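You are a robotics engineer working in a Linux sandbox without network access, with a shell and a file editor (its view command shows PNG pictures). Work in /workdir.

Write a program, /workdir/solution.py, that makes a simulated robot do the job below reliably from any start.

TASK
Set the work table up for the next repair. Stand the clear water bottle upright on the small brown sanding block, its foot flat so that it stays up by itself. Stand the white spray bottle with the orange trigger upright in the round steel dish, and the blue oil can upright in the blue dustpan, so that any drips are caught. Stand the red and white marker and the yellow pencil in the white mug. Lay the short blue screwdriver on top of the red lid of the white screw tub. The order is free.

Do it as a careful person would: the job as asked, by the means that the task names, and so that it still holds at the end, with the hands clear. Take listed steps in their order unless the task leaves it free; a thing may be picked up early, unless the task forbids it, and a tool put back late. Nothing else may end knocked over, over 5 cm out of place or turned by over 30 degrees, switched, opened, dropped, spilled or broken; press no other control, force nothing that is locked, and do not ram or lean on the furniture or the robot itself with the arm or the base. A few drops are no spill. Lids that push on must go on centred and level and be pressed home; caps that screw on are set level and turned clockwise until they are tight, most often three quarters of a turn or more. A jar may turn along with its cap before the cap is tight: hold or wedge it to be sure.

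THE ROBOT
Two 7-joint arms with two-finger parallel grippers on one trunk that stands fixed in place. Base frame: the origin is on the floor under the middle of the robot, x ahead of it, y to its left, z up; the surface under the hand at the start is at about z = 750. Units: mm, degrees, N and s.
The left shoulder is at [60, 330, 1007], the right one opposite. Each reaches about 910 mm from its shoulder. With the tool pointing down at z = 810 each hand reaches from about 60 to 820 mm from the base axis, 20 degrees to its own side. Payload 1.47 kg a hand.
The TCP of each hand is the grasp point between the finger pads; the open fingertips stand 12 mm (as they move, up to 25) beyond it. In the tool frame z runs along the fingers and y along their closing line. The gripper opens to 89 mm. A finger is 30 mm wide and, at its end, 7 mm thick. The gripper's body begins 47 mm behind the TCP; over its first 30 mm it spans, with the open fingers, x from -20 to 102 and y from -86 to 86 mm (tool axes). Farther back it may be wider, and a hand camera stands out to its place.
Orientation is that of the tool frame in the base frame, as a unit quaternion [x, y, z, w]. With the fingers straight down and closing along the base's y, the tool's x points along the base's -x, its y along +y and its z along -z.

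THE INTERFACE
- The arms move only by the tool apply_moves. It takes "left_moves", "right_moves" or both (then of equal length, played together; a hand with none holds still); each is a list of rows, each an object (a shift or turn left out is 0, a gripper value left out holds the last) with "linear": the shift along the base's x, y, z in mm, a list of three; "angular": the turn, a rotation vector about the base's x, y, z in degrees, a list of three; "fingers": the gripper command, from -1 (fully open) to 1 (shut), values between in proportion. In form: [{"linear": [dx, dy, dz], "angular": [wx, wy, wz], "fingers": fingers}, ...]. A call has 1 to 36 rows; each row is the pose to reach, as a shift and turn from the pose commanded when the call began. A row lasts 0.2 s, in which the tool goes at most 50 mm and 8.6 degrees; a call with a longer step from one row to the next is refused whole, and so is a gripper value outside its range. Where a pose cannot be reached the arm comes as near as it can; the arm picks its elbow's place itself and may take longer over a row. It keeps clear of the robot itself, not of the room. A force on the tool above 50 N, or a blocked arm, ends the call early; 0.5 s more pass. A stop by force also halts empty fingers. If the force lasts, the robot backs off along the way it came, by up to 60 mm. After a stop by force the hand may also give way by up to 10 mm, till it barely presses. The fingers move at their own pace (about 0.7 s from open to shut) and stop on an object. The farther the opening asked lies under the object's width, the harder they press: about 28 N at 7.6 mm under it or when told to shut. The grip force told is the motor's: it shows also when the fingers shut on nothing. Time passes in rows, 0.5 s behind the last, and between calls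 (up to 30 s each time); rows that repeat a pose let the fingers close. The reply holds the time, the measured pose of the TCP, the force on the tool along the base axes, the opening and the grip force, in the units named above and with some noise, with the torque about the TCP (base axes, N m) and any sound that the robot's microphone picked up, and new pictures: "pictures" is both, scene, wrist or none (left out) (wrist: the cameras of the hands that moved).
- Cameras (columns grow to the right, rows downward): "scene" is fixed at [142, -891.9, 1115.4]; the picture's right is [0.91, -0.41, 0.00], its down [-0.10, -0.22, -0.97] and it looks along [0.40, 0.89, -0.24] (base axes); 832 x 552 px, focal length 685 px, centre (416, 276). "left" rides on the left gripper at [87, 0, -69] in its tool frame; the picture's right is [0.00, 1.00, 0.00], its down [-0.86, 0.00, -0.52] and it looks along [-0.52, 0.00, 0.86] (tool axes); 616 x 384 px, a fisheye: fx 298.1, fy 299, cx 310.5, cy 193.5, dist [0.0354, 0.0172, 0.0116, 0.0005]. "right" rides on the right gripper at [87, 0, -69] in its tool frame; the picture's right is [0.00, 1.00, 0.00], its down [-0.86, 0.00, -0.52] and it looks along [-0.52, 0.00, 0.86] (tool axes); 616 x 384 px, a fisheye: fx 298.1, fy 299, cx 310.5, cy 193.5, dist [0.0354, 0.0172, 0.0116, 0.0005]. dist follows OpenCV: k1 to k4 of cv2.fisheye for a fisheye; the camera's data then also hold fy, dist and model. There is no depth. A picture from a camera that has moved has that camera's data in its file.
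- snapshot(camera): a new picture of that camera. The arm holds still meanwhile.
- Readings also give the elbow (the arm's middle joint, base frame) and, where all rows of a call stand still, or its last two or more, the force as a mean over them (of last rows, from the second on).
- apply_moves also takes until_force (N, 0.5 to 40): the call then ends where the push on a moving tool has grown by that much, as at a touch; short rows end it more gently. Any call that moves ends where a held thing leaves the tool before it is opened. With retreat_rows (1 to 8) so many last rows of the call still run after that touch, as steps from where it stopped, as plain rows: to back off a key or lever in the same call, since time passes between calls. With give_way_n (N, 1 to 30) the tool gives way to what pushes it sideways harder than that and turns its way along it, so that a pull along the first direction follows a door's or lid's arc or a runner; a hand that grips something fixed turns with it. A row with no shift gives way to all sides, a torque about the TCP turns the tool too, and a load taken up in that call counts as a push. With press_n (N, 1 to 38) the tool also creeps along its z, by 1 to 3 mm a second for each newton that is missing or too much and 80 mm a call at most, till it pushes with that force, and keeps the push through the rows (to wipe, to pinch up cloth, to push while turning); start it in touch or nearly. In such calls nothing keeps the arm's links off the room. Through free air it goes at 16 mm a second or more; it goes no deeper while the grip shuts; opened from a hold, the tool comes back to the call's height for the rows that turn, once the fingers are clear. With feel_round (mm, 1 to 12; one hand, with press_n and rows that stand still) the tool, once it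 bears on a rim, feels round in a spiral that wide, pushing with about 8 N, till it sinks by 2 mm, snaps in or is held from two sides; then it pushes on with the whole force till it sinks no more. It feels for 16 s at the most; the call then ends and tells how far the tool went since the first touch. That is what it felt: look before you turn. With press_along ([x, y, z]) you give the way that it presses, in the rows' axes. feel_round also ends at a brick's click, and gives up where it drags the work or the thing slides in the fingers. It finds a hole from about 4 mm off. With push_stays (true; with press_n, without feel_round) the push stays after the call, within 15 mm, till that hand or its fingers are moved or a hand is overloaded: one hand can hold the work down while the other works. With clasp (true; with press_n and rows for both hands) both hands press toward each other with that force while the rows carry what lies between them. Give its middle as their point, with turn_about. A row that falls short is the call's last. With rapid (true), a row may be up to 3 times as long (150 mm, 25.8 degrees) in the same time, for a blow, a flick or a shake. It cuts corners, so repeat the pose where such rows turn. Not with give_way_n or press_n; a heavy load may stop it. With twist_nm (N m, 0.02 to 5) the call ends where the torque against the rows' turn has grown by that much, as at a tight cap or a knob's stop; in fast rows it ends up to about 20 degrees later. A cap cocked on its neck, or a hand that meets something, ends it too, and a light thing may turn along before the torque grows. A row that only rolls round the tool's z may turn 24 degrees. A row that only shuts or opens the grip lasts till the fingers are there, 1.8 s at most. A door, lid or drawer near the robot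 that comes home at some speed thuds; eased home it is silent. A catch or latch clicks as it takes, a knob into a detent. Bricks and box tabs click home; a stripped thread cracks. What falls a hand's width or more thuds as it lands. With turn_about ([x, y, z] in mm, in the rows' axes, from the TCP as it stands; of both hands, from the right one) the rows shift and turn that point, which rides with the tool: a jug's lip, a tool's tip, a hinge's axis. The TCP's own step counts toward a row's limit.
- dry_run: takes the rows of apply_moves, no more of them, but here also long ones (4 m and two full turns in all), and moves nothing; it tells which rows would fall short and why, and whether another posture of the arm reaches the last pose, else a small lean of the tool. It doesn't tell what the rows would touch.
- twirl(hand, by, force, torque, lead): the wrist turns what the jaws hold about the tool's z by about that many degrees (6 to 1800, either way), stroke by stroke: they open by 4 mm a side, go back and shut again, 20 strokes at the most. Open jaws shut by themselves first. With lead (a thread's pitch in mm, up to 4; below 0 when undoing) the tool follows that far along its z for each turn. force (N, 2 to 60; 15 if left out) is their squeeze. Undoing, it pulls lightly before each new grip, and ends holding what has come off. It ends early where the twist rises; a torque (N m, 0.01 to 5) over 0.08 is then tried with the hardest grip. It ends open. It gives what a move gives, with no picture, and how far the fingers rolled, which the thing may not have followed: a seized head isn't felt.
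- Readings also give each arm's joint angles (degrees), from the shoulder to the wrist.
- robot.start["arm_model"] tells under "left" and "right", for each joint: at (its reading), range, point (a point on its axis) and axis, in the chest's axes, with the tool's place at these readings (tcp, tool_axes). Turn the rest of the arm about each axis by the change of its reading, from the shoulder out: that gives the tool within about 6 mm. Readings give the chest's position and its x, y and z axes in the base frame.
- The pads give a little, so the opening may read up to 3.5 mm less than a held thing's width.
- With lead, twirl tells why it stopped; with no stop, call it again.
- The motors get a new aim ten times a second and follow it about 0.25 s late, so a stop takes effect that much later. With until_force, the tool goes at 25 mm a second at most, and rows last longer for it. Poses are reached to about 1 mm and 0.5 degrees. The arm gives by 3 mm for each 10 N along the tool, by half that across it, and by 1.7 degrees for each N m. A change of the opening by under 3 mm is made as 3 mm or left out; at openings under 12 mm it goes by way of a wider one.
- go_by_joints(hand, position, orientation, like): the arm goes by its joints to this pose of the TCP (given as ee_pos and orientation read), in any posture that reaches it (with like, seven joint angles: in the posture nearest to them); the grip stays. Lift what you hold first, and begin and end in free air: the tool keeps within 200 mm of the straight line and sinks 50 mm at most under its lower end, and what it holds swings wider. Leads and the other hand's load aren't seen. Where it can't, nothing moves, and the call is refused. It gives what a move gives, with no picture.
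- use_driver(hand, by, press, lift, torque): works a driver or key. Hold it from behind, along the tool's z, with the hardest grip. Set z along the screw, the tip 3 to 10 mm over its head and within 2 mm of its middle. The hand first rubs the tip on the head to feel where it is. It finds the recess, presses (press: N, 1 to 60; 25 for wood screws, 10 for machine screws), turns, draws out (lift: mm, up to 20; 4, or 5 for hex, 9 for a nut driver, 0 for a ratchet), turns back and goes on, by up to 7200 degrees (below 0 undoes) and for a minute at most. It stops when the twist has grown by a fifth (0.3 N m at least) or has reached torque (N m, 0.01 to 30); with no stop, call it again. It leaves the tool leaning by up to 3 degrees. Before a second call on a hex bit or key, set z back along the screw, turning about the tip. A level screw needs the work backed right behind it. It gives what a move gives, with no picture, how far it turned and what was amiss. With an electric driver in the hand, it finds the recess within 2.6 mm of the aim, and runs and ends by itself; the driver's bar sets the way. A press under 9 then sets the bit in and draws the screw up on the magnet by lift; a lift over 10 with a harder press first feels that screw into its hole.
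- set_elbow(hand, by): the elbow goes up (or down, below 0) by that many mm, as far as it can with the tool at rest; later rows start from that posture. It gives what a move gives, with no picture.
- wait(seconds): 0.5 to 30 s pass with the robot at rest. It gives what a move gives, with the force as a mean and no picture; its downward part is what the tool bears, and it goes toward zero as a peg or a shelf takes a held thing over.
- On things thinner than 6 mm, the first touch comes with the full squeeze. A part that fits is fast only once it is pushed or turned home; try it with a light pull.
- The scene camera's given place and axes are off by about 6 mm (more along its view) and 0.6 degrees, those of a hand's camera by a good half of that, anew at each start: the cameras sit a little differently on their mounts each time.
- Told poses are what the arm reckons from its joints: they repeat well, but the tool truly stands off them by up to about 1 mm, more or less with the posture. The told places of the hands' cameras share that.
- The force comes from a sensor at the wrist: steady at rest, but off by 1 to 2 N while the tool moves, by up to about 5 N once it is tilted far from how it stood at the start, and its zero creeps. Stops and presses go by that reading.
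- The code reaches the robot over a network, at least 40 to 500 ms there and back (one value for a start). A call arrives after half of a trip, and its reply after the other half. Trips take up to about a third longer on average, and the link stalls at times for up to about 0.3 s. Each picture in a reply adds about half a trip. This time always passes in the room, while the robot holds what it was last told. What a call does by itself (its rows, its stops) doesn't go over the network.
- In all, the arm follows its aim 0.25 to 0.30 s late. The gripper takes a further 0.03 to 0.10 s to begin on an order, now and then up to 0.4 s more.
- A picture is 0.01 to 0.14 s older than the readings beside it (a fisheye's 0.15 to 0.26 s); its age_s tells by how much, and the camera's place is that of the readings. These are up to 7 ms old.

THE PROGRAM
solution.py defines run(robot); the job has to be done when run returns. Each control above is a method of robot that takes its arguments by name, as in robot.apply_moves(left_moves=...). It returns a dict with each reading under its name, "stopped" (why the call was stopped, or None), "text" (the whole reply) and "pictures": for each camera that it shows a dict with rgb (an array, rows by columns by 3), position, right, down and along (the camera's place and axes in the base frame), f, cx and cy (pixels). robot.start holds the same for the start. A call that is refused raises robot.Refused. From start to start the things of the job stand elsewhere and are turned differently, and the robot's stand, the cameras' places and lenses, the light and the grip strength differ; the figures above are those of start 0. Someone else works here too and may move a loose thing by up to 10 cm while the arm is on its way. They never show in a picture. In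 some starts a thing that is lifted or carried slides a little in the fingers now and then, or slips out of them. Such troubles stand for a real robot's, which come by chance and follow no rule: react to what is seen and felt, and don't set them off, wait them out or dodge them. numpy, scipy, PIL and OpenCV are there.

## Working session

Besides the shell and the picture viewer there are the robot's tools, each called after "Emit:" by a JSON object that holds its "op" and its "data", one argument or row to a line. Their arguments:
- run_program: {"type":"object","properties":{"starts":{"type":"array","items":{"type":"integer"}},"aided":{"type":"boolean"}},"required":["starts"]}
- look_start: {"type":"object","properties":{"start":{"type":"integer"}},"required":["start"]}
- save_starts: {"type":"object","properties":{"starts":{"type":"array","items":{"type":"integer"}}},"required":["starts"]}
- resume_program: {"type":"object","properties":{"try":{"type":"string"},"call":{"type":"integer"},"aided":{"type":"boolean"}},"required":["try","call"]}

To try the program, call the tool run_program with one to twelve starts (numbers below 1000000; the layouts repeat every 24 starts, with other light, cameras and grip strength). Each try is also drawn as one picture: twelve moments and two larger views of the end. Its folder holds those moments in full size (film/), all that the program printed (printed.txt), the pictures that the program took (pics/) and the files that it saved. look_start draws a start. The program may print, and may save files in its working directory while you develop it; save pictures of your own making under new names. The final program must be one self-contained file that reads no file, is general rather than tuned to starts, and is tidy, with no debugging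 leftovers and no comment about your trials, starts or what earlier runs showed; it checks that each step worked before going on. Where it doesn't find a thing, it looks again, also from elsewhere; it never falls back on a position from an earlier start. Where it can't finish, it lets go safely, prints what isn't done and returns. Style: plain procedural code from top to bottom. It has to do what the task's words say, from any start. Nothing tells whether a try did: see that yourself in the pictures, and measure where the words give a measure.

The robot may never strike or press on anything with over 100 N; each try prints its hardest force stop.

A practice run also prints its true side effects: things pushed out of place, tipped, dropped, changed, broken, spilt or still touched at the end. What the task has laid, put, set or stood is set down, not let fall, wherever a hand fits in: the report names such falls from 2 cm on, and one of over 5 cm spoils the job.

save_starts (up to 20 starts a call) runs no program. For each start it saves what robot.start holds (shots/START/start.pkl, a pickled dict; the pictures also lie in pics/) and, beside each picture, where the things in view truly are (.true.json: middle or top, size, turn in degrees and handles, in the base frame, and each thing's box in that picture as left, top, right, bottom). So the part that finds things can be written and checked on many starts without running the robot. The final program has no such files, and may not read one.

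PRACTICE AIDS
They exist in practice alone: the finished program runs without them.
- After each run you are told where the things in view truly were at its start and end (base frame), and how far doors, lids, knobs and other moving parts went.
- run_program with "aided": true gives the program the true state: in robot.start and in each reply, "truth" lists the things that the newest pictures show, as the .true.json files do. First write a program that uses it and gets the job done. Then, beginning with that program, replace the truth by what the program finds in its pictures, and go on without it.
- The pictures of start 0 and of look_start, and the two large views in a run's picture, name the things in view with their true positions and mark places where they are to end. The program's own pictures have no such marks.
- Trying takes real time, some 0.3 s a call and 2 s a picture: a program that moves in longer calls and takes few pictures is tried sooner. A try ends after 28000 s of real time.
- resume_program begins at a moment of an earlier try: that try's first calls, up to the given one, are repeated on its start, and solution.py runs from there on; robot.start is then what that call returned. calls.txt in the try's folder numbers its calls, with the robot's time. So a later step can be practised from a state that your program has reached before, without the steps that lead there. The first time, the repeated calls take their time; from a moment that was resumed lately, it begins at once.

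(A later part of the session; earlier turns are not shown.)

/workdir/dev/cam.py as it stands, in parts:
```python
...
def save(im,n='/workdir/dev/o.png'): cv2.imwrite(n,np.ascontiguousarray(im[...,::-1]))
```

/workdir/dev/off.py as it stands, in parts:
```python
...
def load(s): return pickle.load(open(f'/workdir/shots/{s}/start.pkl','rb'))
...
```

View /tmp/m221.png

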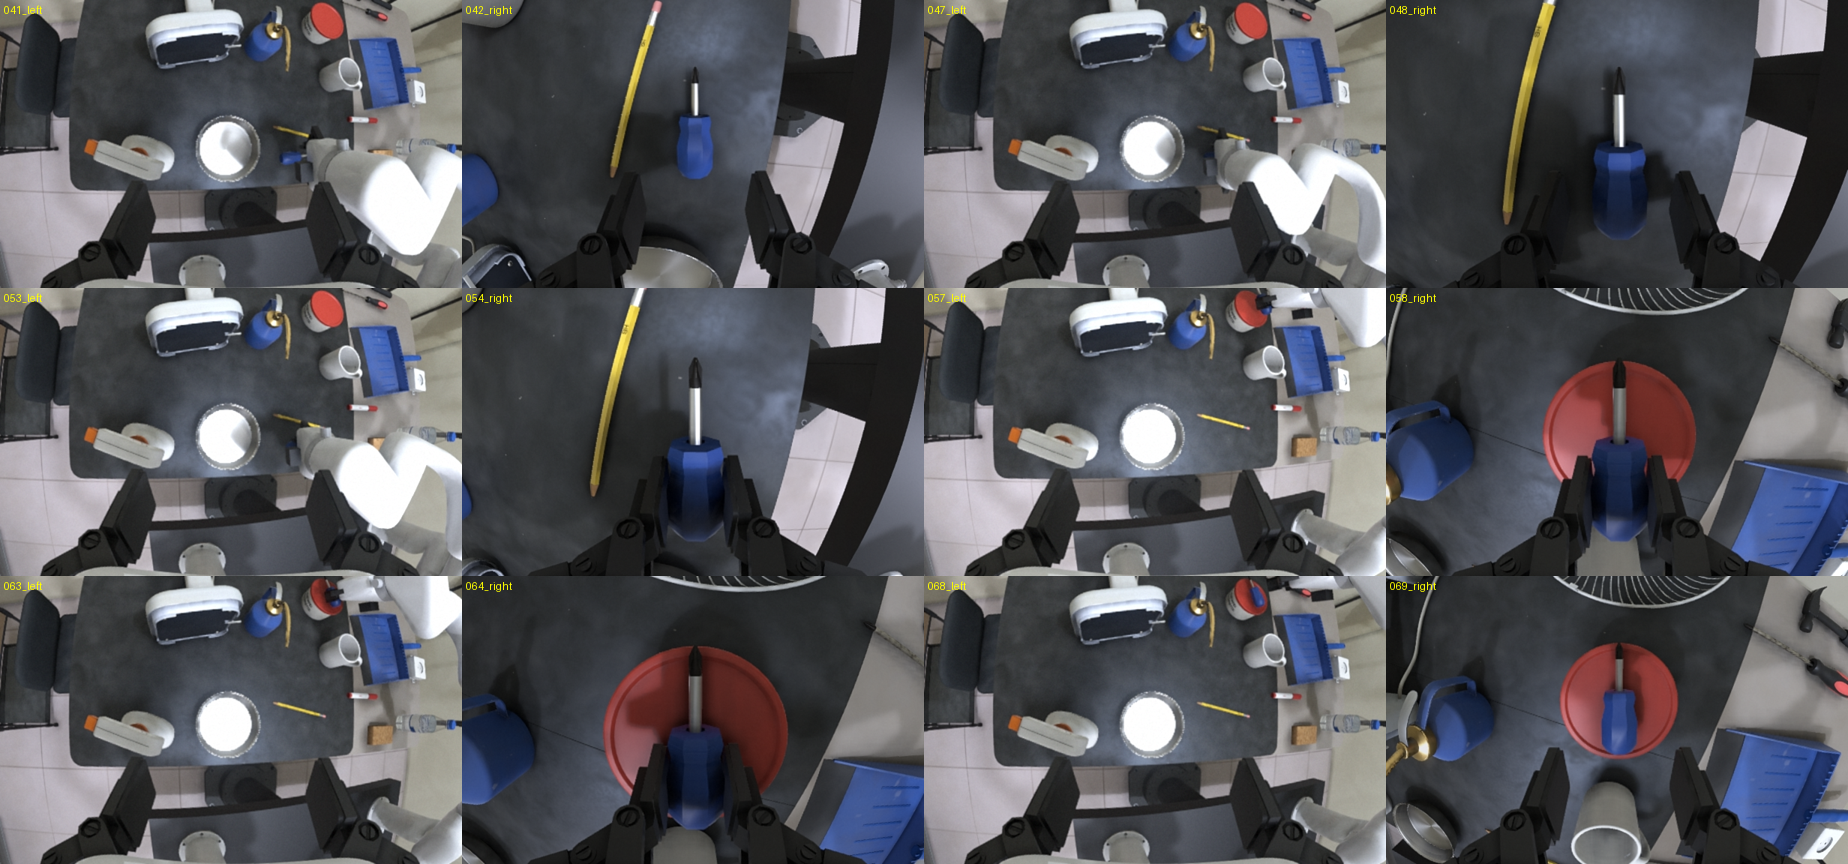

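```bash
cd /workdir; python - <<'E'
from PIL import Image, ImageDraw
import json
d='runs/016_start221/pics/'
names=['000_left','022_left','068_left','074_left','075_right','084_left','085_right','089_left','090_right','094_left','095_right','104_left','105_right','111_left','112_right','116_left']
W,H=462,288
im=Image.new('RGB',(W*4,H*4))
for i,n in enumerate(names):
    p=Image.open(d+n+'.png').convert('RGB').resize((W,H))
    ImageDraw.Draw(p).text((4,4),n,fill=(255,255,0))
    im.paste(p,((i%4)*W,(i//4)*H))
im.save('/tmp/m221.png')
f='runs/016_start221/film/'
import os
fs=sorted(os.listdir(f))[:6]
im=Image.new('RGB',(600*3,400*2))
for i,n in enumerate(fs):
    p=Image.open(f+n).convert('RGB').resize((600,400))
    ImageDraw.Draw(p).text((4,4),n,fill=(255,255,0))
    im.paste(p,((i%3)*600,(i//3)*400))
im.save('/tmp/f221.png')
E
```

```text
(no output)
```

View /tmp/m221.png

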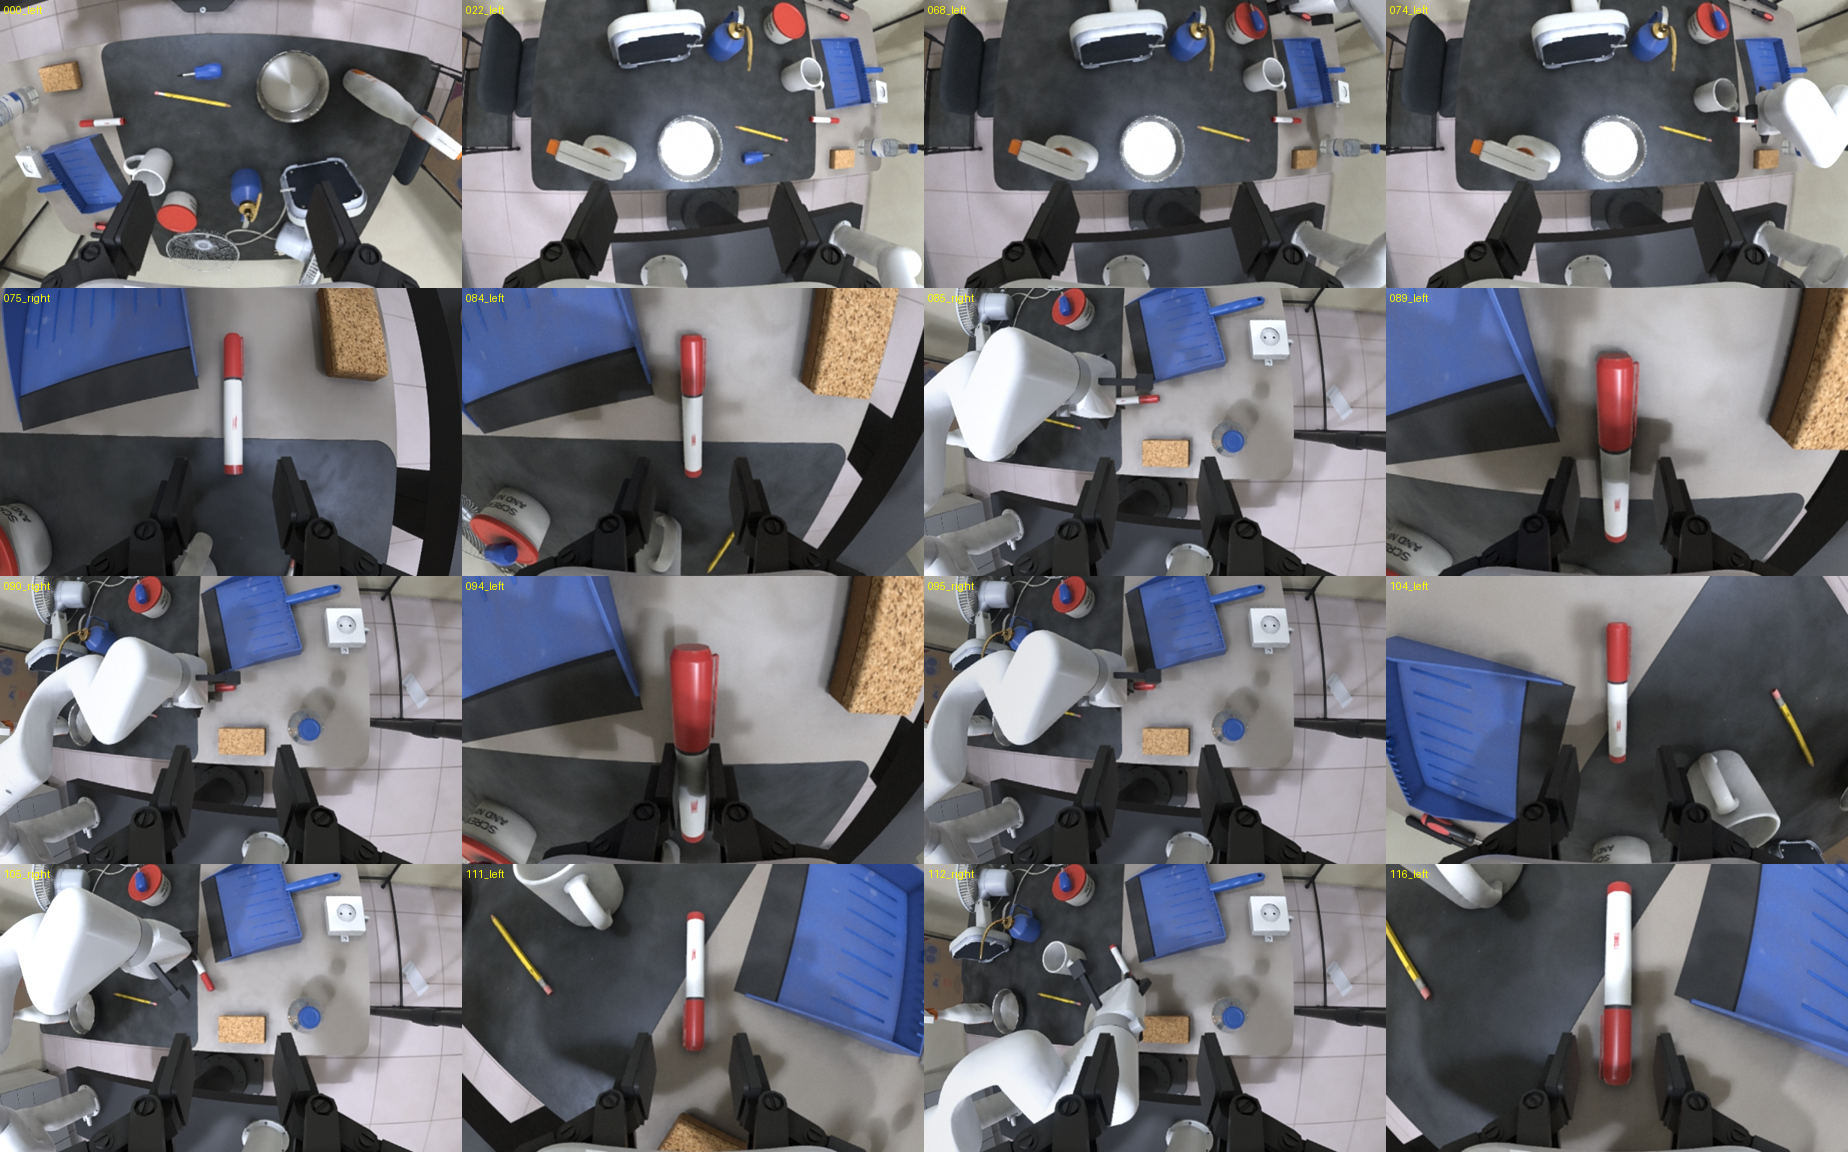

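View /tmp/f221.png

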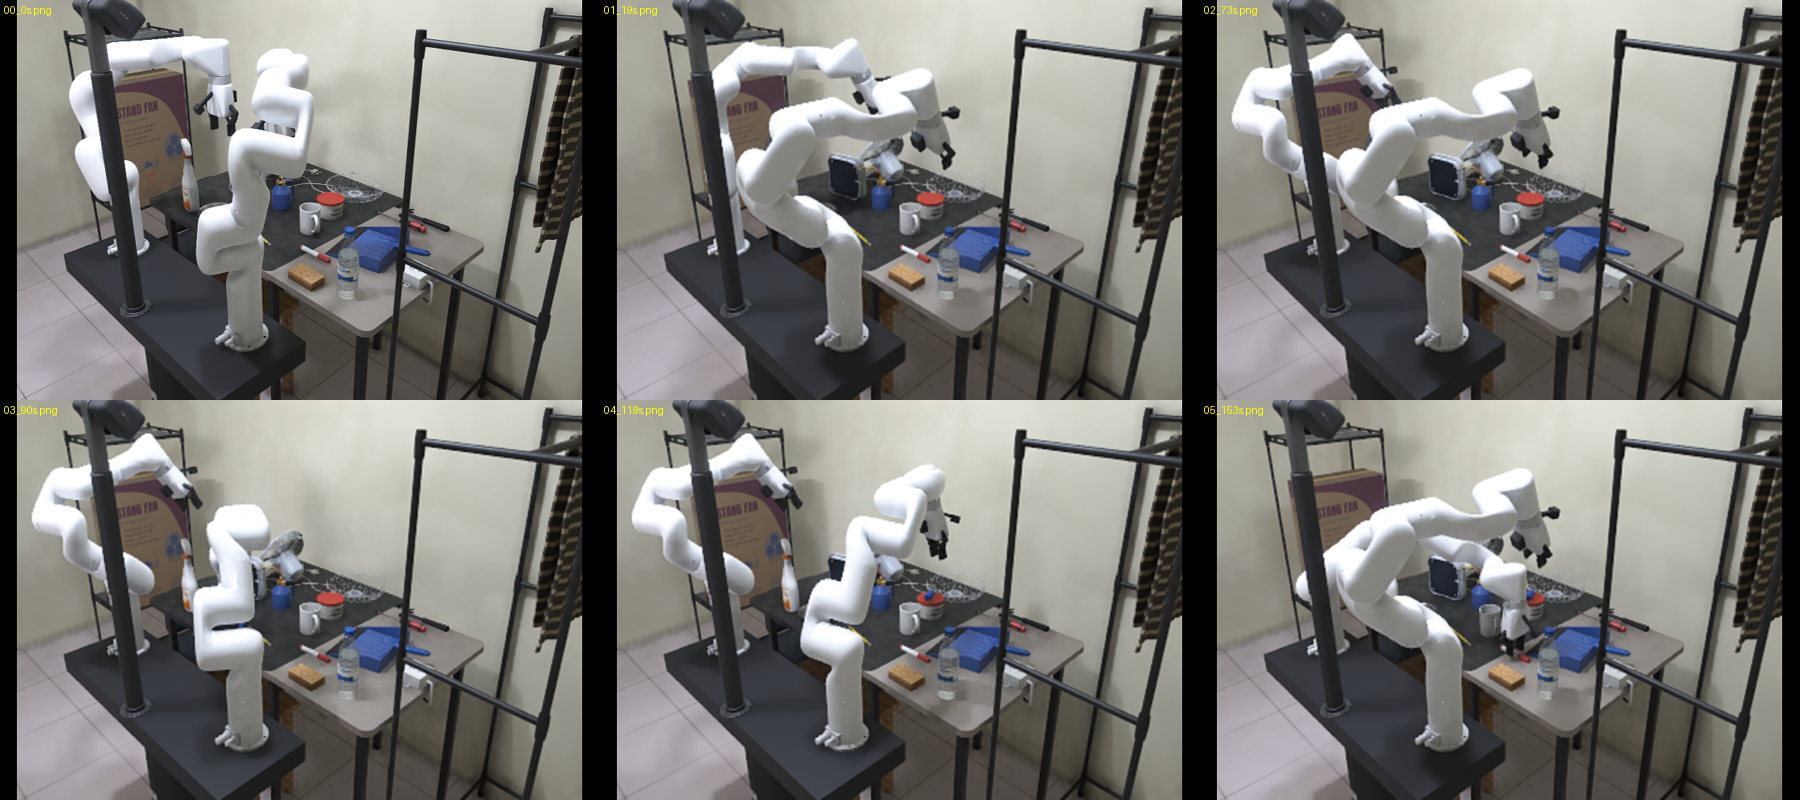

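```bash
cd /workdir; python - <<'E'
import json, numpy as np
d='runs/016_start221/pics/'
for n in ['069_right','075_right']:
    j=json.load(open(d+n+'.json'))
    print(n,{k:j[k] for k in j if k in('position','right','down','along')})
    r,dn,al=[np.array(j[k]) for k in('right','down','along')]
    y=r; z=-0.52*dn+0.86*al; z/=np.linalg.norm(z); x=np.cross(y,z)
    tcp=np.array(j['position'])-87*x+69*z
    print(' tcp',tcp.round(0),'z',z.round(2),'x',x.round(2))
E
cat dev/summ.py | head -60
```

```text
069_right {'position': [801.6, 4.7, 1024.0], 'right': [0.3283, -0.9446, 0.0019], 'down': [-0.9083, -0.3151, 0.2751], 'along': [-0.2592, -0.0921, -0.9614]}
 tcp [739. -17. 935.] z [ 0.25  0.08 -0.97] x [0.91 0.32 0.26]
075_right {'position': [486.7, -143.8, 967.1], 'right': [-0.9997, -0.0252, 0.0003], 'down': [-0.0252, 0.9978, -0.0623], 'along': [0.0013, -0.0623, -0.998]}
 tcp [ 486. -112.  861.] z [ 0.01 -0.57 -0.82] x [ 0.02 -0.82  0.57]
import re,sys,collections,numpy as np
for fs in sys.argv[1:]:
    D=collections.defaultdict(list);R=collections.Counter();bad=0
    for f in fs.split(','):
        for l in open(f):
            bad+=('STUCK' in l or 'NO' in l)
            for n,r,c,a,b in re.findall(r'(\w{3}) (RELAY )?[lr](\d+) h(\d+)/(\d+)',l):
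                R[n]+=bool(r);D[n].append((int(c),int(a),int(b)))
    print(fs,'bad',bad,{n:(R[n],np.mean(v,0).round().tolist(),int(np.max(v,0)[0]),int(sum(x[2]>140 for x in v))) for n,v in D.items() if n in('can','mar','pen')})
```

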